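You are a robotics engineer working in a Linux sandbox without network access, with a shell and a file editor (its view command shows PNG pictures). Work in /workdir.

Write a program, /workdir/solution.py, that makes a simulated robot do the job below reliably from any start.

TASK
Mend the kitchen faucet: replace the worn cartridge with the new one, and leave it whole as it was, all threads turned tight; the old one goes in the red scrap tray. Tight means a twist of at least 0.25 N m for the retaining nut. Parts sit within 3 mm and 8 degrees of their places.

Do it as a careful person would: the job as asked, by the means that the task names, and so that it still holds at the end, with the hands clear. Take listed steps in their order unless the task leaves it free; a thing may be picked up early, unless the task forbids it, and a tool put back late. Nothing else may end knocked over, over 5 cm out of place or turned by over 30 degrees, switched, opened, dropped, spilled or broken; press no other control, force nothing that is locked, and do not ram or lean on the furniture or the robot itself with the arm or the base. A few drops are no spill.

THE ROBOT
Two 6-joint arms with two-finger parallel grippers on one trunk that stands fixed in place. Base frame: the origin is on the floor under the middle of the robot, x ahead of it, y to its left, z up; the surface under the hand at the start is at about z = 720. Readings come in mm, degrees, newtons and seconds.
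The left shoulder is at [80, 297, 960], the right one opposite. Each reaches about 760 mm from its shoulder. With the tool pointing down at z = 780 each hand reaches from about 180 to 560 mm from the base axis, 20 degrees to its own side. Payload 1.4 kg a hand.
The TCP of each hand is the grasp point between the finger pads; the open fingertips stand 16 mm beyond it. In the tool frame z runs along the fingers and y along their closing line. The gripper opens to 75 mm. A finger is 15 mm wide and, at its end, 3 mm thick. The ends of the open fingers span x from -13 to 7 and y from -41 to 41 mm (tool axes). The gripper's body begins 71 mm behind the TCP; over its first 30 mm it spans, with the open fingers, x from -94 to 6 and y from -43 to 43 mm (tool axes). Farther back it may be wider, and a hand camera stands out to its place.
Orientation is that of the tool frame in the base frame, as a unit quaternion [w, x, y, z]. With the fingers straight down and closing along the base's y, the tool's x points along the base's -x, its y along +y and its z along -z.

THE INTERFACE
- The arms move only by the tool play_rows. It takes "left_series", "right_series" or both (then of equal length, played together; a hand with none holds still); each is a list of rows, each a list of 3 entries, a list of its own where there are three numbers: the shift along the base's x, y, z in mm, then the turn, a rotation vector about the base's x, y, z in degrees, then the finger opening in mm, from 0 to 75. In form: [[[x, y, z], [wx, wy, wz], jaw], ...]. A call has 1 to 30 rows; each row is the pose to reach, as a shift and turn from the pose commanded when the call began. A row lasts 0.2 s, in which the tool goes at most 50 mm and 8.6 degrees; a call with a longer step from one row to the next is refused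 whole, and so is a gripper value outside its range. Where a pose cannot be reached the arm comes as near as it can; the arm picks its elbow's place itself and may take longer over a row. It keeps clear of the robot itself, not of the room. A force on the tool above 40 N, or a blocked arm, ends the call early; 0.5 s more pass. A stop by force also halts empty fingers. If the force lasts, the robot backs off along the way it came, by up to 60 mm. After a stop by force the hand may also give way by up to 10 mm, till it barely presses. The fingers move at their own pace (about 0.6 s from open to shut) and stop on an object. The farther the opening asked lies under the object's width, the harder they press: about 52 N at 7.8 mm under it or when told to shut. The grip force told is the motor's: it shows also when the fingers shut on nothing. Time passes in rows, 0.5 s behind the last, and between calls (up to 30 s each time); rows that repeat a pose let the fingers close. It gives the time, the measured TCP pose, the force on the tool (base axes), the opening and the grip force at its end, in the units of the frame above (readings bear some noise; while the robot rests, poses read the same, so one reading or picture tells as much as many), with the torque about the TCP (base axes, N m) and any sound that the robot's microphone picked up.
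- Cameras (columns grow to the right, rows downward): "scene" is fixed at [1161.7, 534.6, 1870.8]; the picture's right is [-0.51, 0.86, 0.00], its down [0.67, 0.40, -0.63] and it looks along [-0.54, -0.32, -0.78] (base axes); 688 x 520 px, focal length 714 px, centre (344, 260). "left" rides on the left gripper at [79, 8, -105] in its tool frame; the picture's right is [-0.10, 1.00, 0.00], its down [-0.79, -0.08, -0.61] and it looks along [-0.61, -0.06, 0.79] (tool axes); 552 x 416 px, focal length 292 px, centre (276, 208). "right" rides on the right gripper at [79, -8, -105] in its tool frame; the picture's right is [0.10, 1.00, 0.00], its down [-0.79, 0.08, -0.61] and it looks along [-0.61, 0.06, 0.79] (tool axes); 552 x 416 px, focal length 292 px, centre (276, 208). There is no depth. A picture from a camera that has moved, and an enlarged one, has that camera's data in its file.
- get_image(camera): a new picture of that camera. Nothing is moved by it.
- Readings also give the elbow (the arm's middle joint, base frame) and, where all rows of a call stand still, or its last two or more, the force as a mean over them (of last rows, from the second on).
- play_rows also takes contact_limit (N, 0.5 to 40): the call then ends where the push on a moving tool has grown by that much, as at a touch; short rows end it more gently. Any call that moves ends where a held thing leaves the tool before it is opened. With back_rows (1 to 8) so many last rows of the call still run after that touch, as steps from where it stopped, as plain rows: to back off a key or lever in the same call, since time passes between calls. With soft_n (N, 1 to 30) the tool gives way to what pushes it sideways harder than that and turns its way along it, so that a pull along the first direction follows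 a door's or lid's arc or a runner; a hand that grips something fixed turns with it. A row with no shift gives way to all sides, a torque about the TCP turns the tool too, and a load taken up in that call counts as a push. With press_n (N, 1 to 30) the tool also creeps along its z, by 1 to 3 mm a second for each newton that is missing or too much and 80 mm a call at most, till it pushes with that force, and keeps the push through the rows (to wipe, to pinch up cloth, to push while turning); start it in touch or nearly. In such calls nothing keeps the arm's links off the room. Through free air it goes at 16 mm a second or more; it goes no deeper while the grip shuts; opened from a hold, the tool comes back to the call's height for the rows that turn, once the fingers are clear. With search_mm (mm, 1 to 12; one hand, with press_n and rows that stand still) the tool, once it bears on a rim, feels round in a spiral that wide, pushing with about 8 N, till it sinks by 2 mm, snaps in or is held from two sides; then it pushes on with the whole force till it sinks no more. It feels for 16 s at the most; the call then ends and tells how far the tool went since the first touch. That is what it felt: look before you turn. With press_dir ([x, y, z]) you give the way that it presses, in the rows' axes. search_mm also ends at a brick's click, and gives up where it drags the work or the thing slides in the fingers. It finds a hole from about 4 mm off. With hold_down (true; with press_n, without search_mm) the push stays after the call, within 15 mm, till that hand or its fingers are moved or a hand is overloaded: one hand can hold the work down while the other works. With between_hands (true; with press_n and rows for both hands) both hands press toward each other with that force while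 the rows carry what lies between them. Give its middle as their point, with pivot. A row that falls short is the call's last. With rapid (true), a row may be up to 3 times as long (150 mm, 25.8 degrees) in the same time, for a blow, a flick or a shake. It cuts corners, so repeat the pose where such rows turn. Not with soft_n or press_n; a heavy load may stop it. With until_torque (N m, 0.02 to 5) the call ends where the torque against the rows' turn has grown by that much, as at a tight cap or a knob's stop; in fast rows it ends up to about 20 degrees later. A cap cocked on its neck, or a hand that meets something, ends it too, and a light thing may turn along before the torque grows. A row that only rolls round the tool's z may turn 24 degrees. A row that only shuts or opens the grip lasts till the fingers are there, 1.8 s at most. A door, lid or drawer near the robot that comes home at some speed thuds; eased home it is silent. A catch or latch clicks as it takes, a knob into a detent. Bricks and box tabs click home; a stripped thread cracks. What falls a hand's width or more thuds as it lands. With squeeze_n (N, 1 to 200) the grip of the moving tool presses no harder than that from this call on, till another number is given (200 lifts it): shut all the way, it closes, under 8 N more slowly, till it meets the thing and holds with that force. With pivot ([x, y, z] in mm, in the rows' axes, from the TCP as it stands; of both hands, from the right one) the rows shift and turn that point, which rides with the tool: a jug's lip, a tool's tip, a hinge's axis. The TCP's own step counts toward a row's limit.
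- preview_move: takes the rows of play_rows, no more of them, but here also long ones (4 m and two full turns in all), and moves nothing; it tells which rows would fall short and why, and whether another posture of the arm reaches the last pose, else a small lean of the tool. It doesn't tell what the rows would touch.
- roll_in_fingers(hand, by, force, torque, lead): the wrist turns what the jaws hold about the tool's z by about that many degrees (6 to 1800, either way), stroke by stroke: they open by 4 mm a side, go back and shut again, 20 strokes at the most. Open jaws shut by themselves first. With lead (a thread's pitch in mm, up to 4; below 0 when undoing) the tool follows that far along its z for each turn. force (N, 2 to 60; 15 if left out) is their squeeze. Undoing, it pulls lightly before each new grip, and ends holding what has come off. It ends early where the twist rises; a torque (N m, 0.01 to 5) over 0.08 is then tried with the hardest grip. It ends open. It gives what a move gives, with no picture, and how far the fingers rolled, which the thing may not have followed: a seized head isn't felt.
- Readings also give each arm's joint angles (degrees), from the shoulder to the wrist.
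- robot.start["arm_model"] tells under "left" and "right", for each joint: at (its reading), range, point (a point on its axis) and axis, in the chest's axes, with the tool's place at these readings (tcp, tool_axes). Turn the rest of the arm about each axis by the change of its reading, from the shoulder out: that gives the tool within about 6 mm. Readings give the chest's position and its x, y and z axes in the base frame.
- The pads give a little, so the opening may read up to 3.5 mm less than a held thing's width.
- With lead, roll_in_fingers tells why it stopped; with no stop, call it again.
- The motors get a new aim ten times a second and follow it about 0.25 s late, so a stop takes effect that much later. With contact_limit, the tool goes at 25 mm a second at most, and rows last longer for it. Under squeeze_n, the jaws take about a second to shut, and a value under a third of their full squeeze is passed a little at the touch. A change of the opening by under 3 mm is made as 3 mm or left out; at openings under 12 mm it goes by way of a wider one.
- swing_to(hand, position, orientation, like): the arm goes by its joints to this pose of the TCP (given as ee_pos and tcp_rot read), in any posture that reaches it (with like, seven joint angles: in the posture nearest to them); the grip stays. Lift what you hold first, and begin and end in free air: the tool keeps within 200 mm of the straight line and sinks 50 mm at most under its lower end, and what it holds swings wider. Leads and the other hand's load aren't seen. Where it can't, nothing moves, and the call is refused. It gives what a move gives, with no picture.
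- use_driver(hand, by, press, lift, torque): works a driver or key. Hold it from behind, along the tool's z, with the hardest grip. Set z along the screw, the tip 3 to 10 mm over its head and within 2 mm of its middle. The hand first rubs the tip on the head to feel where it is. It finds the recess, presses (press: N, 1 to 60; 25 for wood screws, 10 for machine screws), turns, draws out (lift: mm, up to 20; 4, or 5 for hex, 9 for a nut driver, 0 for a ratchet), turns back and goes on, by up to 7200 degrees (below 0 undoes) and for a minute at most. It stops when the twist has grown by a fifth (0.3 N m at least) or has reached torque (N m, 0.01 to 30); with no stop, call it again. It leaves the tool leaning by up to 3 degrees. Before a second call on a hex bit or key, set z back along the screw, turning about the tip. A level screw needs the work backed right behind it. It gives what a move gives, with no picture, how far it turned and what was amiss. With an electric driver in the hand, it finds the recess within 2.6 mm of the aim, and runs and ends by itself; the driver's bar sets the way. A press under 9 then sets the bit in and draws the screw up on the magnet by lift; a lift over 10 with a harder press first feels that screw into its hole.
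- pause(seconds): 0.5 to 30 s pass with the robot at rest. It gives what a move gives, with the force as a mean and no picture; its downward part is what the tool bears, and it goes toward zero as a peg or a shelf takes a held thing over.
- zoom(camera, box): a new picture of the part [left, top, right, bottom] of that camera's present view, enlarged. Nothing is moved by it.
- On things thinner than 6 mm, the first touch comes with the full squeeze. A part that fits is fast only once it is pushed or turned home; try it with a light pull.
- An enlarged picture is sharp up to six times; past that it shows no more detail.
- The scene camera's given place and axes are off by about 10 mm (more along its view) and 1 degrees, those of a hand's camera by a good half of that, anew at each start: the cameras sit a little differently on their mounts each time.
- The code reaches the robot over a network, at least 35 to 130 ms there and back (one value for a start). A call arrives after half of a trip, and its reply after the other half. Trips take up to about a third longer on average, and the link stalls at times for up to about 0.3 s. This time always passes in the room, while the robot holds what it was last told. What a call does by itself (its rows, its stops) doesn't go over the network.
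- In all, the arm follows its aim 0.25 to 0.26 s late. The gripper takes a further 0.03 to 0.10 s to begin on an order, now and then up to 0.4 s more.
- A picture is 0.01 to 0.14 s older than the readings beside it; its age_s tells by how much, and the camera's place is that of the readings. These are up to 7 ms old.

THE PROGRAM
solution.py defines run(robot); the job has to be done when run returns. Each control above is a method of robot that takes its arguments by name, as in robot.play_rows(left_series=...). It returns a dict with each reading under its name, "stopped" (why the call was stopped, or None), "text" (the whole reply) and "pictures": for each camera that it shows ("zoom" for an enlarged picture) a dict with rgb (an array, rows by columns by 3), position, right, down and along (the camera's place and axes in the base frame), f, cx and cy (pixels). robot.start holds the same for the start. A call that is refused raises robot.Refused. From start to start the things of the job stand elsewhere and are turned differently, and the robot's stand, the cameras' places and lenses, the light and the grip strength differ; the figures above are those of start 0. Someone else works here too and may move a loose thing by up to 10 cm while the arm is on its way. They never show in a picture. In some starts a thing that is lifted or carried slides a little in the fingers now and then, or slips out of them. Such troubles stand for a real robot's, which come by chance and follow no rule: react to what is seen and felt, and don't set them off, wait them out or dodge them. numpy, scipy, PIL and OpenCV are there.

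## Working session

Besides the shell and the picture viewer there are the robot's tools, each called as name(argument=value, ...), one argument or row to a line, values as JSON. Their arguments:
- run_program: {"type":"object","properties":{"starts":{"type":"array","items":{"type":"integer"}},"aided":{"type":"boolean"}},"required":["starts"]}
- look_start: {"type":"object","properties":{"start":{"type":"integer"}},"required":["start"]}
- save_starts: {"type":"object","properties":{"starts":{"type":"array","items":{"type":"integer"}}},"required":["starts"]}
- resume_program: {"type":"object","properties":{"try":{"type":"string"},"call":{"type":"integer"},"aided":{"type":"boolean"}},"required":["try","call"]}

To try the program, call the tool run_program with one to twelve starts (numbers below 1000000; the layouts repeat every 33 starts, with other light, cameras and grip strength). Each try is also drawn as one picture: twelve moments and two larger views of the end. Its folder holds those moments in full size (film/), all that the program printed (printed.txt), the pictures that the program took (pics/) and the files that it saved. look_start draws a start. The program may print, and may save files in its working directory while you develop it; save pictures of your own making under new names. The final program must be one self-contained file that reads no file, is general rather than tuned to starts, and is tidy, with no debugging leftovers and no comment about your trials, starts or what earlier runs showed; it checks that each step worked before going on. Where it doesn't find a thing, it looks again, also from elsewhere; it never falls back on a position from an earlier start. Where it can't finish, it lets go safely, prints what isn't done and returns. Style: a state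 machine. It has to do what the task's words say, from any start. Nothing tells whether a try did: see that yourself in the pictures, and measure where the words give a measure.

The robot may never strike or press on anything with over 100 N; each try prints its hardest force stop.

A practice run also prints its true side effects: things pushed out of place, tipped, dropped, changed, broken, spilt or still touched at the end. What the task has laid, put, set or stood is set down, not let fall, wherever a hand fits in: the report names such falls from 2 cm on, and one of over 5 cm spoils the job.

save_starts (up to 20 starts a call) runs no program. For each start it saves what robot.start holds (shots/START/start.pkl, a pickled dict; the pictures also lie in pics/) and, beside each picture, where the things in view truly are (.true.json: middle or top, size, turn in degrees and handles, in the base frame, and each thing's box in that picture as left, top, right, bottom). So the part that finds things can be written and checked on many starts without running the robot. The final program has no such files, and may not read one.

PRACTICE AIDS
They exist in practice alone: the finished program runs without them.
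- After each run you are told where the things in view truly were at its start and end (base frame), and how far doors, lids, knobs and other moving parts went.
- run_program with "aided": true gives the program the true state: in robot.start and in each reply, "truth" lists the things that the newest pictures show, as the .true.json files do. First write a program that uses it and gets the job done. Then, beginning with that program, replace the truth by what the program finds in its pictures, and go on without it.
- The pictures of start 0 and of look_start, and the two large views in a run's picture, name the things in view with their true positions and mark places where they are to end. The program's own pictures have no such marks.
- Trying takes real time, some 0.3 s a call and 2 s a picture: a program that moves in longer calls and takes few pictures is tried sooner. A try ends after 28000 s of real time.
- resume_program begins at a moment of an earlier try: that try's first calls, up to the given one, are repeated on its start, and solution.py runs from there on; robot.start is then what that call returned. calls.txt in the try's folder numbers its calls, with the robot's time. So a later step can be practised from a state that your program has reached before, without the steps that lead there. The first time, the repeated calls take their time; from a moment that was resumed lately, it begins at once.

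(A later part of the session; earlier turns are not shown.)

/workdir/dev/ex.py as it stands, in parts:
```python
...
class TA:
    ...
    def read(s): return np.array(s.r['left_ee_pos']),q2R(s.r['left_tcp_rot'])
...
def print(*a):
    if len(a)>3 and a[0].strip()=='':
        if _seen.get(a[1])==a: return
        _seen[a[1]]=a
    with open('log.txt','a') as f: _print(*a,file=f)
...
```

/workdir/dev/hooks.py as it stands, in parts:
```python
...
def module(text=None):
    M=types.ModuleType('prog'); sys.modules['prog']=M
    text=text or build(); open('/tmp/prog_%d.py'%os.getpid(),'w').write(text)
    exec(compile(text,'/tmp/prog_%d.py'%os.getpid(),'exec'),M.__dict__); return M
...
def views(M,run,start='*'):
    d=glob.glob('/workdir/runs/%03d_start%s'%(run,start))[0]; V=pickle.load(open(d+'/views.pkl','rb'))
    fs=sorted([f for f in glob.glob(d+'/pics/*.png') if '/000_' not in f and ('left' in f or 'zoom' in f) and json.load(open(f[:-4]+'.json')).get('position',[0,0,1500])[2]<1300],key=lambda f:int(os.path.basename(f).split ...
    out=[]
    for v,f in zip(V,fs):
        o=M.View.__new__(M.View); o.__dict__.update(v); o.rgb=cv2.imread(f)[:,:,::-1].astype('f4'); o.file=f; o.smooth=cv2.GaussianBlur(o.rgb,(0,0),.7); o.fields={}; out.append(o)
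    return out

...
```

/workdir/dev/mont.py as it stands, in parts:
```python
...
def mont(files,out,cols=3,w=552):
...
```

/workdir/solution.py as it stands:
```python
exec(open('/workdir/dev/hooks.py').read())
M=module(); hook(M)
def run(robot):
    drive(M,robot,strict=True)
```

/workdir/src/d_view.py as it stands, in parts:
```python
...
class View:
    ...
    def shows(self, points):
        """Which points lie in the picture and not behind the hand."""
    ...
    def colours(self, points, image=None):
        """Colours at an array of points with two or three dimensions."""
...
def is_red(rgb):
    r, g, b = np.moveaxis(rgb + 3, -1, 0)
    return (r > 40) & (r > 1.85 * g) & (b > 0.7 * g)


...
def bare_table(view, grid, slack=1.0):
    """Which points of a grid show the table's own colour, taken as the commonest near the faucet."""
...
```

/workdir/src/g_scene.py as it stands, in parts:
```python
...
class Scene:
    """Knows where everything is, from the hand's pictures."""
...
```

```bash
cd /workdir; cat src/i_job.py; cat dev/hooks.py dev/sol.sh dev/ed.py dev/lg.py dev/show.py
```

```text
# ---------------------------------------------------------------- the job

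class State(Enum):
    (PARK_RIGHT_ARM, CALIBRATE, SURVEY, NEXT_STEP, TAKE, UNSCREW, LIFT, PUT_ASIDE, SCRAP, MOUNT, PUSH_HOME,
     TIGHTEN, RELEASE, CHECK, RECOVER, FINISH, GIVE_UP, END) = range(18)


class Job:
    """The state machine. Each state has a method of its name, which returns the next state."""

    TRIES = 6
    TIGHT = 0.42

    def __init__(self, robot):
        self.robot = robot
        self.arm = Arm(robot)
        self.scene = Scene(self.arm)
        self.planner = Planner(self.scene)
        *covers, worn, new, self.tray = self.scene.parts
        self.nut = covers[3]
        self.steps = ([(part, State.PUT_ASIDE) for part in covers] + [(worn, State.SCRAP)]
                      + [(part, State.MOUNT) for part in [new] + covers[::-1]])
        self.state, self.part, self.purpose, self.goal = State.PARK_RIGHT_ARM, None, None, None
        self.failed, self.troubles = None, []

    def run(self):
        while self.state is not State.END:
            self.advance()

    def advance(self):
        try:
            self.state = getattr(self, self.state.name.lower())()
        except (Trouble, self.robot.Refused) as trouble:
            self.troubles.append(trouble)
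            if isinstance(trouble, Slipped):
                self.scene.held = None
            if self.state is not State.RECOVER:
                self.failed = self.state
            self.state = State.RECOVER if len(self.troubles) <= self.TRIES else State.GIVE_UP

    # ---- getting ready

    def park_right_arm(self):
        here = tool_reading(self.arm.reply, "right")
        rows = as_rows(here, between(here, hand_pose([240, -400, 1020], -35, 15), 35, 7), WIDE_OPEN)
        self.arm.reply = self.robot.play_rows(right_series=rows)
        if self.arm.reply["right_ee_pos"][1] > -330:
            raise Trouble("the right arm does not get out of the way")
        return State.CALIBRATE

    def calibrate(self):
        self.scene.calibrate()
        return State.SURVEY

    def survey(self):
        self.scene.survey()
        return State.NEXT_STEP

    def next_step(self):
        self.troubles = []
        if not self.steps:
            return State.FINISH
        self.part, self.purpose = self.steps[0]
        return State.TAKE

    # ---- picking up

    def take(self):
        arm, scene, part = self.arm, self.scene, self.part
        goal = {State.MOUNT: part.seat, State.SCRAP: self.tray.frame}.get(self.purpose)
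        grasp, before = self.planner.grasp(part, goal), part.frame
        arm.opening = part.opening
        scene.travel(before @ grasp @ BACK_OFF)
        scene.see(part)
        if norm(turn_vector(part.frame[:3, :3] @ before[:3, :3].T)) > 20:
            raise Trouble(f"the {part.name} is turned otherwise than it seemed")
        if not arm.move(part.frame @ grasp @ BACK_OFF, part.frame @ grasp @ pose([0, 0, -3]), step=10, contact_limit=12):
            raise Trouble(f"the fingers met something on their way to the {part.name}")
        scene.see(part)
        arm.settle(part.frame @ grasp, 1.2, tries=4)
        scene.grip(part)
        return State.UNSCREW if part is self.nut and part.on_faucet else State.LIFT

    def unscrew(self):
        arm = self.arm
        sweep = self.planner.sweep(self.nut)
        for _ in range(220 // len(sweep)):
            self.regrip(sweep[0])
            arm.move(*sweep[1:], twist=5.5)
            level = arm.tool[2, 3]
            arm.nudge(7 * UP, step=2)
            if arm.tool[2, 3] > level + 3.2:
                return State.LIFT
        raise Trouble("the nut does not come off")

    def regrip(self, tool):
        """Lets go of the nut, goes round it to a new pose and takes it again."""
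        arm, scene, nut = self.arm, self.scene, self.nut
        scene.let_go()
        arm.move(tool)
        arm.settle(tool, 2.0, tries=2)
        nut.frame = upright(nut.seat[:3, 3] + 3 * UP, hand_angles(arm.tool)[0])
        scene.grip(nut)

    def lift(self):
        arm, part = self.arm, self.part
        if part.on_faucet:
            if not arm.nudge((part.clear - (arm.aim @ inv(self.scene.grasp))[2, 3]) * UP, step=4):
                raise Trouble(f"the {part.name} does not come off")
        else:
            arm.nudge(25 * UP, step=8)
        self.scene.see_held()
        return self.purpose

    # ---- putting down

    def set_down(self, goal):
        arm, scene = self.arm, self.scene
        scene.see_held()
        arm.move(shifted(goal, 8 * UP) @ scene.grasp, step=8, contact_limit=12)
        for _ in range(3):
            arm.press([goal @ scene.grasp] * 15, 3)
            if (arm.tool - goal @ scene.grasp)[2, 3] < 3.5:
                return State.RELEASE
        raise Trouble(f"something is under the {scene.held.name}")

    def put_aside(self):
        goal = self.planner.parking()
        self.scene.travel(shifted(goal, 45 * UP) @ self.scene.grasp)
        self.scene.check_free(goal)
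        return self.set_down(goal)

    def scrap(self):
        scene = self.scene
        scene.find(self.tray)
        goal = self.planner.turned(shifted(self.tray.frame, TRAY_FLOOR * UP))
        if goal is None:
            return State.PUT_ASIDE
        scene.travel(shifted(goal, 55 * UP) @ scene.grasp)
        scene.see(self.tray)
        goal[:2, 3] = self.tray.frame[:2, 3]
        self.arm.move(shifted(goal, 50 * UP) @ scene.grasp)
        return self.set_down(goal)

    def mount(self):
        """Starts the part in its close fit: aslant, so that it finds the middle by itself."""
        arm, scene, part = self.arm, self.scene, self.part
        self.goal = self.planner.turned(part.seat)
        if self.goal is None:
            return State.PUT_ASIDE
        scene.travel(self.tool_at(part.clear))
        scene.see_held()
        arm.settle(self.tool_at(part.clear - 3), 1.5)
        way = along(hand_angles(arm.tool)[0]) * (-1 if "cartridge" in part.name else 1)
        for _ in range(5):
            start = self.tool_at(part.entry + 5, -2.5 * way, 6)
            arm.move(start, step=5, contact_limit=8)
            scene.see_held()
            arm.settle(self.tool_at(part.entry + 5, -2.5 * way, 6), 1.5, tries=2)
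            slides = np.interp(range(30), [5, 12, 20, 23], [-2.5, 2.5, 2.5, 0])
            slants = np.interp(range(30), [12, 20], [6, 0])
            arm.press([self.tool_at(part.entry, slide * way, slant) for slide, slant in zip(slides, slants)], 3)
            scene.see_held()
            if part.frame[2, 3] < part.entry - 2.5:
                return State.PUSH_HOME
            arm.move(self.tool_at(part.entry + 9))
        raise Trouble(f"the {part.name} does not go on")

    def tool_at(self, height, aside=0.0, slant=0.0, twist=0.0):
        """The tool's pose when the held part is so high over the faucet, and so far off."""
        lean = turn(slant * along(hand_angles(self.goal @ self.scene.grasp)[0] - 90))
        return pose(aside + height * UP, lean @ turn(twist * UP) @ self.goal[:3, :3]) @ self.scene.grasp

    def push_home(self):
        arm, scene, part = self.arm, self.scene, self.part
        home = part.seat[2, 3] + (6 if part is self.nut else 0)
        for force in (3, 4, 6, 9, 13, 18, 24):
            if part.frame[2, 3] < home + 1.5:
                return State.TIGHTEN if part is self.nut else State.RELEASE
            sizes = np.interp(range(30), [2, 8, 20, 25], [0, 1, 1, 0])
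            arm.press([self.tool_at(part.frame[2, 3], 1.8 * size * along(40.0 * row), 0, 4 * size * np.sin(row / 2.5))
                       for row, size in enumerate(sizes)], force)
            scene.see_held()
        raise Trouble(f"the {part.name} does not go home")

    def tighten(self):
        arm, scene, nut = self.arm, self.scene, self.nut
        sweep = self.planner.sweep(nut)[::-1]
        for _ in range(220 // len(sweep)):
            self.regrip(sweep[0])
            if not arm.move(*shifted(sweep[1:], -2.5 * UP), twist=3.4, until_torque=self.TIGHT):
                return State.RELEASE
        raise Trouble("the nut does not get tight")

    def release(self):
        arm, scene = self.arm, self.scene
        scene.let_go()
        arm.move(arm.aim @ BACK_OFF, step=15)
        return State.CHECK

    def check(self):
        """Looks whether the part has stayed where it was put, and whether that ends the step."""
        part = self.part
        self.scene.see(part)
        if self.purpose is State.MOUNT:
            if part.on_faucet and not part.seated:
                raise Trouble(f"the {part.name} is not in its place")
            done = part.on_faucet
        elif self.purpose is State.SCRAP:
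            done = (abs(apply(inv(self.tray.frame), part.frame[:3, 3])) < [50, 35, 25]).all()
        else:
            done = not part.on_faucet
        if not done:
            return State.TAKE
        self.steps.pop(0)
        return State.NEXT_STEP

    # ---- ending

    def recover(self):
        raise Trouble("no recovery")

    def finish(self):
        self.scene.overlook(60 * UP)
        print("The faucet is mended, and the worn cartridge is in the scrap tray.")
        return State.END

    def give_up(self):
        print("Not finished:", self.troubles[0])
        return State.END


def run(robot):
    Job(robot).run()
"""Dev wrapper: builds the program from src/, logs calls, keeps views, allows resuming."""
import json,sys,os,glob,pickle,types,time,traceback
import numpy as np, cv2
np.set_printoptions(precision=2, suppress=True, linewidth=220)
def build(): return ''.join(open(f).read() for f in sorted(glob.glob('/workdir/src/*.py')))
def module(text=None):
    M=types.ModuleType('prog'); sys.modules['prog']=M
    text=text or build(); open('/tmp/prog_%d.py'%os.getpid(),'w').write(text)
    exec(compile(text,'/tmp/prog_%d.py'%os.getpid(),'exec'),M.__dict__); return M
def log(*a):
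    with open('log.txt','a') as f: print(*a,file=f)
class Proxy:
    def __init__(s,robot): s.r=robot; s.start=robot.start; s.Refused=robot.Refused; s.n=0; s.seen={}; s.truth={}
    def __getattr__(s,name):
        f=getattr(s.r,name)
        def call(**kw):
            r=f(**kw); s.n+=1; s.kw=kw
            for t in r.get('truth') or []: s.truth[t['name']]=t
            return r
        return call
def callers():
    L=[f.name for f in traceback.extract_stack() if 'prog_' in f.filename or f.filename.endswith('solution.py')]
    return '/'.join([n for n in L if n not in('run','play','follow','move','nudge','<module>','<lambda>','<listcomp>','match','bring','travel')][-2:])
def hook(M):
    play=M.Arm.play
    def p(s,poses,**o):
        try: return play(s,poses,**o)
        finally:
            r=s.reply; T=s.tool; e=M.tool_reading(r)[:3,3]-poses[-1][:3,3]
            extra=[l[:60]+(l[60:] if "reach" in l else "") for l in r['text'].split('\n') if not l.startswith(('left_','right_','chest','t:','left joints'))]
            log('#%d %.0fs'%(s.robot.n,r['t']),callers(),'p',T[:3,3].round(1),M.hand_angles(T).round(1),'e',e.round(1),'F',r['left_ft_force'],'Mz',r['left_moment'][2],'gap',r['left_finger_gap'],*extra)
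    M.Arm.play=p
    look=M.Arm.look; M.VIEWS=[]
    def l(s,*a,**k):
        v=look(s,*a,**k); v.n=s.robot.n
        M.VIEWS.append(dict(n=v.n,focal=v.focal,centre=v.centre,joints=v.joints,gap=v.gap,reading=v.reading,tool=v.tool,camera=v.camera,who=callers(),truth=dict(s.robot.truth)))
        pickle.dump(M.VIEWS,open('views.pkl','wb')); return v
    M.Arm.look=l
    M.FITS=[]; tr=M.track
    def t(view,shape,frame,spread,others=(),*a,**k):
        t0=time.time(); fr,sc=tr(view,shape,frame,spread,others,*a,**k)
        P=M.visible_edges(view,shape,fr,others)[0]; M.FITS.append((view.n,view.pixels(P),sc,isinstance(shape,M.Group)))
        pickle.dump(M.FITS,open('fits.pkl','wb'))
        log('    fit@%d'%view.n,callers(),'group' if isinstance(shape,M.Group) else '',fr[:3,3].round(2),M.Rotation.from_matrix(fr[:3,:3]).as_euler('ZYX',degrees=True).round(1),'score %.2f n %d'%(sc,len(P)))
        return fr,sc
    M.track=t
def views(M,run,start='*'):
    d=glob.glob('/workdir/runs/%03d_start%s'%(run,start))[0]; V=pickle.load(open(d+'/views.pkl','rb'))
    fs=sorted([f for f in glob.glob(d+'/pics/*.png') if '/000_' not in f and ('left' in f or 'zoom' in f) and json.load(open(f[:-4]+'.json')).get('position',[0,0,1500])[2]<1300],key=lambda f:int(os.path.basename(f).split('_')[0]))[-len(V):]
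    out=[]
    for v,f in zip(V,fs):
        o=M.View.__new__(M.View); o.__dict__.update(v); o.rgb=cv2.imread(f)[:,:,::-1].astype('f4'); o.file=f; o.smooth=cv2.GaussianBlur(o.rgb,(0,0),.7); o.fields={}; out.append(o)
    return out

def old_views(M,run,gap=75):
    out=[]; mount=M.pose(np.array([79.5,7.75,-104.55])+[9.54,-3.15,-4.09],M.turn([.616,.476,.085])@M.turn([-28.45,-31.33,91.76]))
    for d in pickle.load(open(glob.glob('/workdir/runs/%03d*/data.pkl'%run)[0],'rb')):
        o=M.View.__new__(M.View); c=d['c']; o.rgb=c['rgb'].astype('f4'); o.smooth=cv2.GaussianBlur(o.rgb,(0,0),.7); o.fields={}
        o.focal=c['f']; o.centre=np.array([c['cx'],c['cy']]); o.gap=gap
        o.camera=M.pose(d['pose'][0]-[480,120,720],d['pose'][1]); o.tool=o.camera@np.linalg.inv(mount); out.append(o)
    return out
def overlay(M,v,items,text='',k=2,im=None):
    if im is None: im=cv2.resize(v.rgb[:,:,::-1].astype(np.uint8),None,fx=k,fy=k,interpolation=cv2.INTER_CUBIC)
    for i,(sh,fr,oth) in enumerate(items):
        P,_=M.visible_edges(v,sh,fr,oth)
        for u in v.pixels(P): cv2.circle(im,(int(u[0]*k*8-4),int(u[1]*k*8-4)),6*k,[(0,255,0),(255,0,255),(255,255,0)][i%3],-1,cv2.LINE_AA,3)
    cv2.putText(im,text,(5,16*k),0,.5*k,(0,255,255),k)
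    return im
sys.path.insert(0,'/workdir/dev'); from mont import mont
def drive(M,robot,resume=None,stop=None,patch=None,strict=False):
    """Runs the job state by state; keeps a pickle at each state's start. resume=(try, call)."""
    robot=Proxy(robot)
    if resume:
        job=pickle.load(open(sorted(glob.glob('/workdir/runs/%s/job_%04d_*.pkl'%resume))[-1],'rb')); robot.n=resume[1]
        job.robot=job.arm.robot=robot
        fresh=M.make_parts()
        for p,q in zip(job.scene.parts,fresh):
            keep={k:getattr(p,k) for k in ('frame',)}; seat=p.seat; p.__dict__.update(q.__dict__); p.__dict__.update(keep)
    else: job=M.Job(robot)
    if patch: patch(job)
    k=0
    while job.state is not M.State.END:
        job.robot=job.arm.robot=None; k+=1
        pickle.dump(job,open('job_%04d_%03d.pkl'%(robot.n,k),'wb')); job.robot=job.arm.robot=robot
        log('== %d %s %s  [cpu %.0f]'%(robot.n,job.state.name,job.part.name if job.part else '',time.process_time()))
        if stop and stop(job): break
        n=len(job.troubles); job.advance()
        if len(job.troubles)>n:
            log('!! TROUBLE',repr(job.troubles[-1])); print('TROUBLE at call',robot.n,job.part.name if job.part else '',repr(job.troubles[-1]))
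            if strict: break
    return job
#!/bin/bash
# sol.sh 'drive args'
cat > /workdir/solution.py <<X
exec(open('/workdir/dev/hooks.py').read())
M=module(); hook(M)
def run(robot):
    drive(M,robot,$1)
X
cd /workdir; python -c "
exec(open('/workdir/dev/hooks.py').read()); M=module()"
def sub(f,a,b,cnt=1):
    f='/workdir/src/'+[x for x in __import__('os').listdir('/workdir/src') if x.startswith(f)][0]
    s=open(f).read(); assert a in s,(f,a); open(f,'w').write(s.replace(a,b,cnt))
def cut(f,start,end,new):
    f='/workdir/src/'+[x for x in __import__('os').listdir('/workdir/src') if x.startswith(f)][0]
    s=open(f).read(); a=s.index(start); b=s.index(end,a+1) if end else len(s); open(f,'w').write(s[:a]+new+s[b:])
"""lg.py run start first last [regex to drop]: compact log."""
import sys,re,glob
d=glob.glob('/workdir/runs/%03d_start%s'%(int(sys.argv[1]),sys.argv[2]))[0]; a,b=int(sys.argv[3]),int(sys.argv[4]); n=0
for l in open(d+'/log.txt'):
    m=re.match(r'\s*(?:#|== |fit@)(\d+)',l); n=int(m.group(1)) if m else n
    if a<=n<=b and not(len(sys.argv)>5 and re.search(sys.argv[5],l)):
        l=re.sub(r'\s+',' ',l).replace('[ ','[').replace(' ]',']').replace('advance/','').replace('look_at/faucet_in ','').replace('. ',' ').replace('.]',']').replace(',','').strip()
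        print(l[:210])
"""show.py run start first_call last_call [cols width]: montage of the program's pictures with its fits."""
import sys; exec(open('/workdir/dev/hooks.py').read())
run,start,a,b=int(sys.argv[1]),sys.argv[2],int(sys.argv[3]),int(sys.argv[4]); cols,w=(int(x) for x in (sys.argv[5:7] or (4,490)))
M=module(); d=glob.glob('/workdir/runs/%03d_start%s'%(run,start))[0]
F=pickle.load(open(d+'/fits.pkl','rb')) if os.path.exists(d+'/fits.pkl') else []
ims=[]
for v in views(M,run,start):
    if not a<=v.n<=b: continue
    im=overlay(M,v,[],'%d %s'%(v.n,v.who)); fs=[f for f in F if f[0]==v.n]
    best=[max(g,key=lambda f:f[2]) for g in ([f for f in fs if f[3]],[f for f in fs if not f[3]]) if g] if 'spot' not in v.who and 'overlook' not in v.who else fs
    for n,U,sc,g in best if not os.environ.get('RAW') else []:
        for u in U: cv2.circle(im,(int(u[0]*16-4),int(u[1]*16-4)),14,(255,0,255) if g else (0,255,0),-1,cv2.LINE_AA,3)
        if len(U): cv2.putText(im,'%.2f'%sc,(int(U[:,0].max()*2),int(U[:,1].mean()*2)),0,1,(255,0,255) if g else (0,255,0),2)
    ims.append(im)
step=max(1,-(-len(ims)//30)); mont(ims[::step],'/workdir/tmp/m.png',cols,w)
```

```bash
cd /workdir; ls runs/025_start11 | head -30; ls runs/025_start0 | tail -30; python dev/lg.py 25 11 0 100 | tail -60
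```

```text
calls.txt
film
film.png
fits.pkl
job_0000_001.pkl
job_0001_002.pkl
job_0017_003.pkl
log.txt
pics
printed.txt
solution.py
views.pkl
job_0223_045.pkl
job_0225_046.pkl
job_0228_047.pkl
job_0229_048.pkl
job_0229_049.pkl
job_0237_050.pkl
job_0239_051.pkl
job_0248_052.pkl
job_0248_053.pkl
job_0251_054.pkl
job_0252_055.pkl
job_0252_056.pkl
job_0258_057.pkl
job_0260_058.pkl
job_0270_059.pkl
job_0270_060.pkl
job_0330_061.pkl
job_0333_062.pkl
job_0334_063.pkl
job_0334_064.pkl
job_0340_065.pkl
job_0342_066.pkl
job_0351_067.pkl
job_0351_068.pkl
job_0354_069.pkl
log.txt
pics
printed.txt
solution.py
views.pkl
== 0 PARK_RIGHT_ARM [cpu 0]
== 1 CALIBRATE [cpu 0]
#2 6s calibrate/find_faucet p [398.2 139.7 250.5] [-10.2 4 -0.1] e [-1.8 -0.3 0.5] F [-1.6 1.1 -0.9] Mz 0.02 gap 75.0
#4 8s calibrate/calibrate p [-135.6 70.1 187.2] [-24.7 34.7 0.1] e [-0.3 1.3 -1.8] F [1.2 -1.3 -0.1] Mz 0.01 gap 75.0
#6 12s calibrate/calibrate p [-5.1 151.6 189.7] [-85.7 34.7 -0.1] e [0.1 0.3 0.9] F [-1.7 0.1 -0.8] Mz 0.0 gap 75.0
#8 16s calibrate/calibrate p [-146 -31.4 190.5] [13.3 35.3 0.1] e [-0.4 -0.1 1.7] F [-0.4 0.0 0.0] Mz -0.07 gap 75.0
#10 22s calibrate/calibrate p [-67.8 34.3 191.8] [-125.4 -14.9 -0.3] e [-0.1 -0.8 -1.4] F [1.2 -1.8 -0.9] Mz 0.0 gap 75.0
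#12 26s calibrate/calibrate p [-58.4 137.3 187.7] [-65.8 34.8 0.1] e [-0.5 1 -1.5] F [1.3 0.4 0.3] Mz -0.02 gap 75.0
#14 30s calibrate/calibrate p [-95.3 -117.5 201] [14.2 24.9 0.1] e [-0.8 -2.6 0.8] F [-0.6 0.7 0.2] Mz -0.02 gap 75.0
#16 34s calibrate/calibrate p [-69.8 48.2 189.3] [74.4 -14.5 0.4] e [-0.6 1.5 -1.2] F [2.6 -0.6 0.1] Mz -0.07 gap 75.0
fit@5 calibrate/faucet_in group [1.06 0.68 0.79] [0.2 0.1 -0] score 0.63 n 464
fit@7 calibrate/faucet_in group [-0.92 -0.88 -1.06] [0 0 0.1] score 0.71 n 509
fit@9 calibrate/faucet_in group [1.13 0.78 1.57] [0.1 0 -0.3] score 0.69 n 503
fit@11 calibrate/faucet_in group [-1.13 -1.35 0.78] [-0.3 -0.2 -0] score 0.76 n 362
fit@13 calibrate/faucet_in group [-0.4 -0.64 -0.06] [-0 0.1 0] score 0.70 n 477
fit@15 calibrate/faucet_in group [1.48 -0.03 0.55] [0.1 0.1 -0.4] score 0.75 n 462
fit@17 calibrate/faucet_in group [-1.58 -0.41 -0.52] [-0.1 0.1 -0.2] score 0.74 n 438
== 17 SURVEY [cpu 12]
#18 46s survey/overlook p [-137.6 135.5 201.5] [-15.9 -0.4 -0] e [2.5 -0.7 0.8] F [0.2 0.8 -1.0] Mz 0.0 gap 75.0
#20 48s survey/overlook p [-30.1 151.7 212.3] [-10.8 19.6 0.1] e [-1.1 -0.5 1.3] F [-1.3 0.7 -0.5] Mz -0.02 gap 75.0
#22 51s survey/overlook p [-66.9 -8.7 220] [-31 30.1 -0.1] e [1.5 -1.2 0.2] F [1.5 -0.7 0.3] Mz -0.01 gap 75.0
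#24 53s survey/overlook p [-160.9 -83.6 191.9] [-45.3 10.3 -0] e [0.5 -1.3 1.6] F [-1.1 0.4 -0.1] Mz -0.01 gap 75.0
fit@19 survey/spot [-115.15 215.81 0.1] [-170.7 0.1 -0] score 0.08 n 300
fit@21 survey/spot [-22.63 -144.72 0.22] [-150 0 0] score 0.60 n 71
fit@21 survey/spot [151.53 219.92 0.5] [-90.2 -0 -0] score 0.17 n 221
fit@21 survey/spot [194.04 220.06 0.23] [-90.1 -0.1 -0] score 0.42 n 120
fit@23 survey/spot [-20.49 -150.82 -0.34] [-68 0 -0.1] score 0.65 n 262
fit@25 survey/spot [-21.53 -151.58 0.24] [-59.8 -0 -0.1] score 0.67 n 259
#26 63s find/overlook p [-68 37.8 191.9] [-25.7 10.1 0.2] e [-0.3 0.4 1.6] F [-0.4 -0.4 -0.9] Mz 0.02 gap 75.0
#28 65s find/overlook p [-139.3 136 197.9] [-16.2 0.2 -0] e [0.8 -0.1 -2.9] F [1.7 -1.3 0.4] Mz 0.0 gap 75.0
#30 67s find/overlook p [-28.8 152.3 212.6] [-10.8 20 0.1] e [0.2 0.1 1.5] F [-2.5 -0.5 -0.1] Mz 0.01 gap 75.0
#32 70s find/overlook p [-68.5 -4.8 220] [-31 29.5 -0.2] e [-0.2 2.7 0.3] F [-0.2 -0.1 -0.1] Mz 0.01 gap 75.0
#34 72s find/overlook p [-161.2 -80.8 191.5] [-45.3 10.5 -0.2] e [0.2 1.5 1.1] F [-0.6 0.6 -0.6] Mz 0.01 gap 75.0
#36 74s find/overlook p [-90.5 38.2 186.8] [-85.5 0 0] e [0.1 -1.4 -1.7] F [0.6 1.7 -0.1] Mz 0.0 gap 75.0
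#38 77s find/overlook p [-108.2 165.2 199.2] [-76.5 -0.2 -0.3] e [-2.2 2.5 -1.6] F [0.8 -0.8 -0.8] Mz 0.01 gap 75.0
#40 79s find/overlook p [-29 222 195.5] [-70.4 19.8 0.3] e [1.8 1.5 -1] F [-1.5 -1.3 -0.7] Mz 0.01 gap 75.0
#42 83s find/overlook p [-113.3 -75.3 215.6] [18.8 30.3 -0.3] e [-0.8 -1.8 0.6] F [-0.8 1.8 -1.4] Mz -0.03 gap 75.0
#44 88s find/overlook p [-182.3 -73.3 186.5] [-104.8 0.1 -0.1] e [-0.1 -0.7 -2] F [1.3 -0.6 0.1] Mz 0.0 gap 75.0
!! TROUBLE Trouble('the scrap tray is nowhere to be seen')
```

```bash
cd /workdir; grep "^==" runs/025_start0/log.txt | head -120; tail -5 runs/025_start0/calls.txt
```

```text
== 0 PARK_RIGHT_ARM   [cpu 0]
== 1 CALIBRATE   [cpu 0]
== 17 SURVEY   [cpu 12]
== 25 NEXT_STEP   [cpu 16]
== 25 TAKE lever  [cpu 16]
== 32 LIFT lever  [cpu 20]
== 34 PUT_ASIDE lever  [cpu 21]
== 39 RELEASE lever  [cpu 22]
== 42 CHECK lever  [cpu 22]
== 43 NEXT_STEP lever  [cpu 22]
== 43 TAKE dome  [cpu 22]
== 51 LIFT dome  [cpu 24]
== 53 PUT_ASIDE dome  [cpu 25]
== 58 RELEASE dome  [cpu 27]
== 61 CHECK dome  [cpu 27]
== 62 NEXT_STEP dome  [cpu 27]
== 62 TAKE limit ring  [cpu 27]
== 70 LIFT limit ring  [cpu 29]
== 72 PUT_ASIDE limit ring  [cpu 30]
== 77 RELEASE limit ring  [cpu 31]
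== 80 CHECK limit ring  [cpu 31]
== 81 NEXT_STEP limit ring  [cpu 31]
== 81 TAKE nut  [cpu 31]
== 90 UNSCREW nut  [cpu 35]
== 151 LIFT nut  [cpu 35]
== 153 PUT_ASIDE nut  [cpu 36]
== 158 RELEASE nut  [cpu 37]
== 161 CHECK nut  [cpu 37]
== 162 NEXT_STEP nut  [cpu 37]
== 162 TAKE nylon ring  [cpu 37]
== 171 LIFT nylon ring  [cpu 39]
== 173 PUT_ASIDE nylon ring  [cpu 39]
== 178 RELEASE nylon ring  [cpu 40]
== 181 CHECK nylon ring  [cpu 40]
== 182 NEXT_STEP nylon ring  [cpu 41]
== 182 TAKE worn cartridge  [cpu 41]
== 191 LIFT worn cartridge  [cpu 43]
== 193 SCRAP worn cartridge  [cpu 43]
== 201 RELEASE worn cartridge  [cpu 44]
== 204 CHECK worn cartridge  [cpu 44]
== 205 NEXT_STEP worn cartridge  [cpu 45]
== 205 TAKE new cartridge  [cpu 45]
== 212 LIFT new cartridge  [cpu 46]
== 214 MOUNT new cartridge  [cpu 46]
== 223 PUSH_HOME new cartridge  [cpu 47]
== 225 RELEASE new cartridge  [cpu 48]
== 228 CHECK new cartridge  [cpu 48]
== 229 NEXT_STEP new cartridge  [cpu 49]
== 229 TAKE nylon ring  [cpu 49]
== 237 LIFT nylon ring  [cpu 49]
== 239 MOUNT nylon ring  [cpu 50]
== 248 PUSH_HOME nylon ring  [cpu 51]
== 248 RELEASE nylon ring  [cpu 51]
== 251 CHECK nylon ring  [cpu 51]
== 252 NEXT_STEP nylon ring  [cpu 52]
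== 252 TAKE nut  [cpu 52]
== 258 LIFT nut  [cpu 53]
== 260 MOUNT nut  [cpu 53]
== 270 PUSH_HOME nut  [cpu 56]
== 270 TIGHTEN nut  [cpu 56]
== 330 RELEASE nut  [cpu 56]
== 333 CHECK nut  [cpu 56]
== 334 NEXT_STEP nut  [cpu 58]
== 334 TAKE limit ring  [cpu 58]
== 340 LIFT limit ring  [cpu 59]
== 342 MOUNT limit ring  [cpu 59]
== 351 PUSH_HOME limit ring  [cpu 62]
== 351 RELEASE limit ring  [cpu 62]
== 354 CHECK limit ring  [cpu 62]
351 714.3 s zoom
352 716.1 s play_rows
353 717.7 s play_rows
354 719.3 s play_rows
355 719.4 s zoom
```

```bash
cd /workdir; cat > tmp/t11.py <<'E'
exec(open('/workdir/dev/hooks.py').read())
M=module()
V=[v for v in views(M,25,'11') if v.n in (19,21,23,25)]
G=M.Scene.GRID
bare=np.any([M.bare_table(v,G) for v in V],0)
table=M.ndimage.binary_fill_holes(M.ndimage.binary_dilation(bare,iterations=5))
ims=[]
for v in V:
    c=v.colours(G+25*M.UP); red=M.is_red(c)&v.shows(G+25*M.UP)
    ims.append(v.rgb[:,:,::-1].astype('u1'))
    ims.append(np.dstack([table*120+bare*60,table*60,red*255]).astype('u1')[::-1,::-1].repeat(3,0).repeat(3,1))
mont(ims,'tmp/m.png',4,480)
v=V[3]
for p in ([-150,-150,5],[-100,-50,0]): print(v.colours(np.array([p],float)))
E
python tmp/t11.py; cat shots/11/*/*left*true.json 2>/dev/null | head -5; ls shots/11 shots/11/*
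```

```text
[[218.66  82.18  77.58]]
[[101.8   66.85  46.8 ]]
{"time_s": 0.0, "things": [{"name": "new cartridge", "centre": [506.0, -81.0, 760.0], "size": [35.0, 38.0, 80.0], "yaw": -58.0, "tilt": 0, "foot_top_z": [720.0, 800.0]}, {"name": "dome cover", "centre": [530.0, 70.0, 817.0], "size": [56.0, 56.0, 45.0], "yaw": 180.0, "tilt": 0, "foot_top_z": [794.0, 839.0], "box": [7, 271, 63, 314]}, {"name": "lever handle", "centre": [530.0, 106.0, 857.0], "size": [36.0, 108.0, 33.0], "yaw": 180.0, "tilt": 3, "foot_top_z": [837.0, 876.0], "box": [1, 302, 75, 331]}, {"name": "red scrap tray", "top": [380.0, -80.0, 724.0], "size": [116.0, 86.0], "yaw": 177.0}, {"name": "scrap tray", "centre": [380.0, -80.0, 737.0], "size": [130.0, 100.0, 35.0], "yaw": 177.0, "tilt": 0, "foot_top_z": [720.0, 755.0]}, {"name": "faucet leaflet", "centre": [693.0, -285.0, 853.0], "size": [420.0, 193.0, 265.0], "yaw": -178.0, "tilt": 0, "foot_top_z": [720.0, 985.0], "box": [0, 307, 54, 399]}]}shots/11/start.pkl

shots/11:
pics
start.pkl

shots/11/pics:
000_left.json
000_left.png
000_left.true.json
000_right.json
000_right.png
000_right.true.json
000_scene.json
000_scene.png
000_scene.true.json
```

View /workdir/tmp/m.png

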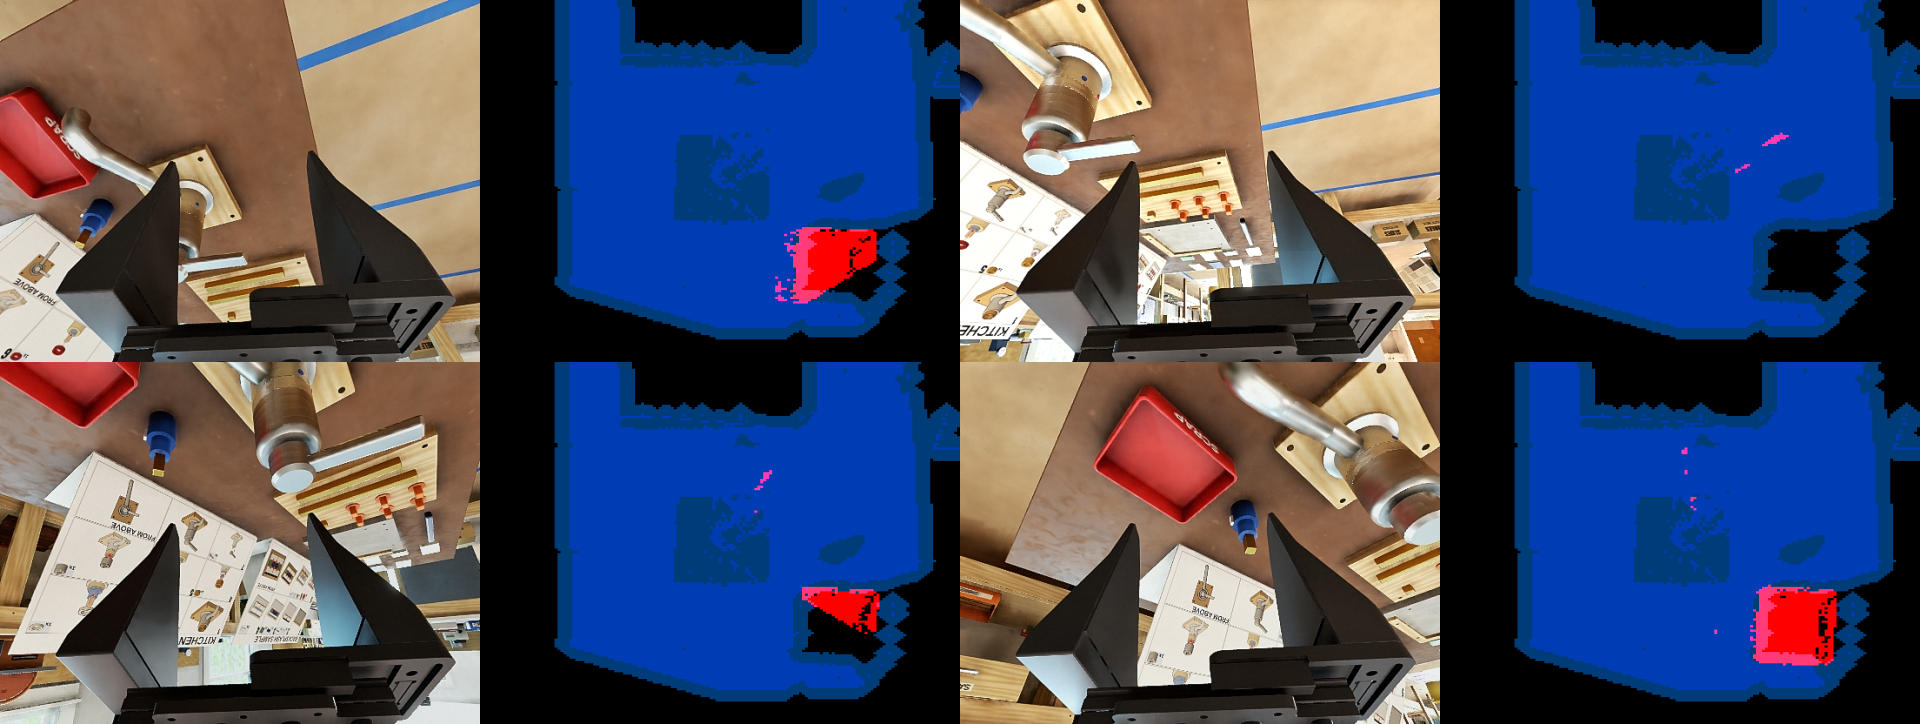

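```bash
cd /workdir; python dev/lg.py 25 0 300 355 'group'; python dev/lg.py 25 0 90 104; cat runs/025_start0/printed.txt | head -30
```

```text
#301 603s tighten p [-0.4 0.8 106.5] [-78.2 12.5 -0.1] e [-0.2 -0.4 2.3] F [-1.3 -0.3 3.8] Mz 0.04 gap 48.4
#302 604s regrip/let_go p [-0.6 0.7 107.3] [-78.2 12.5 0] e [-0.4 -0.5 0.8] F [-0.3 -0.1 0.2] Mz 0.05 gap 48.4
#303 606s let_go/grip p [-0.4 1.2 107.1] [-79 12.2 0.1] e [-0.2 -0 0.5] F [-0.4 -0.3 0.2] Mz 0.02 gap 69.4
#304 610s tighten/regrip p [-0.1 -0.7 107.7] [40.7 11.7 0] e [0.8 0.2 1] F [0.8 -0.4 1.0] Mz 0.0 gap 69.4
#305 611s grip/grip p [0 -0.1 107.6] [40.7 12 0] e [1 0.7 0.9] F [1.9 -0.5 3.3] Mz 0.04 gap 48.4
#307 620s tighten p [-0.1 -0.1 106.4] [-78.4 12.8 -0.1] e [0.1 -1.3 2.2] F [-1.8 0.8 2.5] Mz 0.04 gap 48.4
#308 621s regrip/let_go p [-0.3 -0.5 106.9] [-78.5 12.8 -0.1] e [-0.1 -1.7 0.5] F [-0.4 -1.0 0.5] Mz 0.04 gap 48.4
#309 622s let_go/grip p [-0.6 0.4 106.2] [-78.7 12.5 0.1] e [-0.4 -0.8 -0.2] F [0.1 0.1 -0.4] Mz 0.0 gap 69.4
#310 626s tighten/regrip p [-1.9 -0.7 106] [40.4 11.9 0.4] e [-0.9 0.1 -0.7] F [0.7 -0.5 -0.5] Mz 0.03 gap 69.4
#311 628s grip/grip p [-2 -2.6 106.4] [40.7 11.9 0.1] e [-1.1 -1.8 -0.3] F [-2.4 2.1 -0.4] Mz 0.01 gap 48.5
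#313 636s tighten p [-1.3 0.7 105.7] [-78.4 12.5 -0.1] e [-1.1 -0.5 1.4] F [-1.5 0.7 1.4] Mz 0.02 gap 48.4
#314 637s regrip/let_go p [-1.2 0.6 105.8] [-78.4 12.4 -0] e [-1 -0.6 0.2] F [-2.5 0.6 0.0] Mz 0.05 gap 48.4
#315 639s let_go/grip p [0 1 106.5] [-78.7 12.3 0.3] e [0.2 -0.2 0.9] F [-0.9 -0.4 0.4] Mz 0.01 gap 69.4
#316 643s tighten/regrip p [0.1 -1.3 108.2] [40.7 12 0.1] e [1 -0.5 1.5] F [1.1 -0.4 -0.1] Mz -0.01 gap 69.4
#317 644s grip/grip p [-0.7 -0.3 106.7] [40.9 11.8 0.1] e [0.3 0.5 -0] F [2.7 -1.8 1.3] Mz 0.06 gap 48.5
#319 653s tighten p [-0.5 1.4 105.8] [-78.4 12.4 -0] e [-0.3 0.2 1.6] F [2.4 -0.4 5.6] Mz 0.03 gap 48.4
#320 654s regrip/let_go p [-0.5 1.1 106.3] [-78.5 12.4 -0] e [-0.3 -0.1 0.5] F [2.9 -1.7 1.4] Mz 0.08 gap 48.4
#321 656s let_go/grip p [-0.3 1.3 106.4] [-78.6 12.1 0.2] e [-0.1 0.1 0.5] F [-1.0 0.6 0.5] Mz 0.02 gap 69.4
#322 660s tighten/regrip p [-1.9 -2 106.8] [40.8 11.9 -0.2] e [-0.9 -1.2 0.1] F [0.8 -0.8 0.2] Mz 0.02 gap 69.4
#323 661s grip/grip p [-2.2 -1.6 107.5] [40.8 11.9 0.1] e [-1.2 -0.8 0.8] F [1.9 -1.8 2.3] Mz 0.04 gap 48.5
#325 670s tighten p [-1.6 1.7 106.7] [-78.1 11.9 -0.1] e [-1.4 0.5 2.4] F [2.0 -0.1 4.2] Mz 0.06 gap 48.4
#326 671s regrip/let_go p [-1.6 1.4 107.1] [-78.1 11.9 0] e [-1.5 0.2 0.4] F [2.2 -1.1 2.4] Mz 0.1 gap 48.4
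#327 672s let_go/grip p [-1.9 1.6 106.2] [-78.7 11.9 -0] e [-1.7 0.4 -0.5] F [1.6 -0.6 0.7] Mz 0.05 gap 69.4
#328 676s tighten/regrip p [-1 -0.6 107.1] [40.7 12 0.1] e [0 0.2 0.4] F [2.4 -1.1 0.9] Mz 0.02 gap 69.4
#329 678s grip/grip p [-0.6 -0.9 107.1] [40.9 11.7 0.2] e [0.3 -0.1 0.4] F [-0.3 -0.4 0.9] Mz 0.04 gap 48.6
#330 680s tighten p [-1.7 -1.3 106.9] [25 11.8 -0.1] e [-3.5 -1.4 2.9] F [0.2 0.6 0.9] Mz -0.02 gap 48.5 stopped in row 7 (left hand): the torque grew by the amount
== 330 RELEASE nut [cpu 56]
#331 681s release/let_go p [-1.7 -1.3 106.8] [25 11.8 -0.1] e [0 0 -0.1] F [-0.2 0.0 -0.7] Mz 0.02 gap 48.5
#332 682s let_go/grip p [-1.7 -1.4 107] [25 11.8 -0.1] e [0 -0.1 0.1] F [0.5 -0.2 0.3] Mz 0.02 gap 69.5
#333 684s release p [-12.8 -4.6 158.5] [24.7 11.7 0.1] e [-0.7 1.4 -2.2] F [0.7 0.8 -0.8] Mz -0.04 gap 69.5
== 333 CHECK nut [cpu 56]
fit@334 check/see [-0.28 0.15 81.33] [25.9 0 -0.1] score 0.72 n 261
== 334 NEXT_STEP nut [cpu 58]
== 334 TAKE limit ring [cpu 58]
#335 689s take p [17.7 153.1 73.6] [-19.9 16.1 0.7] e [-0 0.7 1.7] F [-0.1 0.7 0.7] Mz -0.03 gap 57.5
fit@336 take/see [33.53 146.44 -1.01] [89.9 -0.1 0.2] score 0.86 n 193
#337 692s take p [30.3 146.9 20.7] [-20.3 15.6 -0] e [-0.6 -0.5 -0.2] F [-1.4 0.4 -0.4] Mz -0.01 gap 57.5
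fit@338 take/see [32.54 144.2 -0.66] [89.9 0 0] score 0.81 n 190
#339 694s take/settle p [31 144.8 18.6] [-20.4 15.7 -0] e [0.3 -0.1 0.2] F [-1.4 -0.3 0.6] Mz -0.04 gap 57.5
#340 695s grip/grip p [32 144.7 18.8] [-20.2 16 -0.2] e [1.3 -0.2 0.4] F [-0.2 -0.8 1.2] Mz 0.0 gap 36.2
== 340 LIFT limit ring [cpu 59]
#341 697s lift p [30.1 144.3 40.7] [-20.4 15.9 -0.1] e [-0.4 -0.6 -2.8] F [0.0 -0.1 -0.6] Mz -0.01 gap 36.2
fit@342 lift/see_held [30.89 143.55 21.25] [89.8 0.2 -0.1] score 0.76 n 157
== 342 MOUNT limit ring [cpu 59]
#343 700s mount p [-2.4 -1.1 172.6] [-20.8 16.2 -0.1] e [-1.1 -1.7 -0.4] F [-0.4 0.2 0.7] Mz -0.03 gap 36.2
fit@344 mount/see_held [-0.74 -3.24 152.52] [89.4 -0.1 -0.5] score 0.76 n 157
#345 702s mount/settle p [-3.2 0 169.1] [-20.2 15.7 0] e [-0.9 -1 -1.9] F [0.5 -1.0 0.2] Mz 0.01 gap 36.2
#346 704s mount/settle p [-1 0.7 171.1] [-20 16.1 0] e [1.3 -0.3 0.1] F [-2.5 0.2 -0.2] Mz 0.0 gap 36.2
#347 706s mount p [-6.7 1.9 140.5] [-20.1 21.4 -0.1] e [-0.1 -0.8 -0.1] F [1.6 -0.7 -0.3] Mz 0.0 gap 36.2
fit@348 mount/see_held [-1.4 1.49 119.15] [90.1 2.1 -5.2] score 0.78 n 126
#349 708s mount/settle p [-5.7 3 141.1] [-20.1 21.8 -0.1] e [1 0.4 0.4] F [0.9 -0.8 -0.3] Mz -0.02 gap 36.2
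#350 714s mount/press p [-1.1 0.6 124.5] [-20.1 16.1 0.1] e [1.7 -0.6 -16.6] F [0.7 0.2 3.9] Mz 0.0 gap 36.2
fit@351 mount/see_held [1.36 -0.79 104.47] [90.3 0.4 -0.5] score 0.81 n 73
== 351 PUSH_HOME limit ring [cpu 62]
== 351 RELEASE limit ring [cpu 62]
#352 716s release/let_go p [-0.8 1.1 125.6] [-19.8 16.7 0] e [1.8 0.4 0.7] F [0.0 0.4 -0.5] Mz -0.02 gap 36.2
#353 718s let_go/grip p [-0.7 0.9 125.7] [-19.8 16.7 0] e [1.9 0.2 0.8] F [0.4 -0.1 -0.3] Mz -0.01 gap 58.2
#354 719s release p [-14.6 4.9 177.9] [-20.2 16.5 0] e [2.4 -0.9 0.1] F [0.4 0.2 0.0] Mz -0.02 gap 58.2
== 354 CHECK limit ring [cpu 62]
fit@355 check/see [1.51 -0.71 104.51] [90.3 0.7 -1] score 0.91 n 102
!! TROUBLE Trouble('the limit ring is not in its place')
#90 169s grip/grip p [1 -0.1 105] [-14.2 12.6 -0.1] e [2.4 -0.5 0.9] F [1.5 -0.5 0.7] Mz 0.0 gap 48.3
== 90 UNSCREW nut [cpu 35]
#91 170s regrip/let_go p [1.1 0.1 105.2] [-14.2 12.7 -0.1] e [2.5 -0.3 0.2] F [2.4 -2.4 0.2] Mz 0.0 gap 48.3
#92 171s let_go/grip p [0.1 0.3 104.9] [-13.9 12.6 -0.1] e [1.6 -0.1 -0.1] F [-0.5 0.2 -0.1] Mz -0.02 gap 69.3
#93 174s unscrew/regrip p [1.7 1 107.9] [-73.7 16.3 0.2] e [2.2 -1 1.2] F [0.0 -0.6 -0.6] Mz -0.01 gap 69.3
#94 175s regrip/settle p [-0.8 2.3 105.7] [-74 16 -0.2] e [-0.3 0.3 -1.1] F [-0.9 -0.3 -0.8] Mz 0.02 gap 69.3
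#95 176s grip/grip p [-1.3 2.6 106] [-74.2 15.7 -0.5] e [-0.8 0.6 -0.9] F [-1.9 0.5 -0.7] Mz 0.06 gap 48.4
#96 182s unscrew p [-2.1 -1.2 106.7] [45.2 15.9 0.1] e [-0.6 0.3 -0.2] F [-3.0 0.6 0.6] Mz -0.02 gap 48.4
#97 184s unscrew p [-1.8 -1 108.3] [45.4 15.9 -0.1] e [-0.2 0.4 -5.6] F [-2.3 1.0 -9.9] Mz -0.02 gap 48.4
#98 184s regrip/let_go p [-1.9 -0.8 107.4] [45.4 15.9 -0.1] e [-0.3 0.6 -0.9] F [1.0 -0.8 -1.9] Mz -0.03 gap 48.4
#99 186s let_go/grip p [-2.2 -0.7 108.5] [45.4 16 0] e [-0.6 0.7 0.2] F [2.3 -1.0 -0.3] Mz 0.01 gap 69.4
#100 190s unscrew/regrip p [0.2 3 107.7] [-74 16.4 0.1] e [0.7 1 1] F [-1.3 -0.2 0.4] Mz 0.02 gap 69.4
#101 192s grip/grip p [-1.7 1.8 107.7] [-74.2 16.2 -0.5] e [-1.2 -0.2 0.9] F [0.1 0.6 1.8] Mz -0.03 gap 48.4
#102 198s unscrew p [-2.1 -1.4 108.2] [44.9 15.9 -0] e [-0.7 0.1 1.3] F [-1.0 0.3 0.1] Mz -0.02 gap 48.4
#103 199s unscrew p [-1.8 -1.1 109.4] [45.2 16 -0.1] e [-0.2 0.3 -4.5] F [-1.8 0.9 -8.8] Mz -0.02 gap 48.4
#104 200s regrip/let_go p [-1.9 -1.1 108.7] [45.2 15.9 -0] e [-0.3 0.3 -0.7] F [-3.4 3.0 -2.9] Mz -0.08 gap 48.4
TROUBLE at call 355 limit ring Trouble('the limit ring is not in its place')
```

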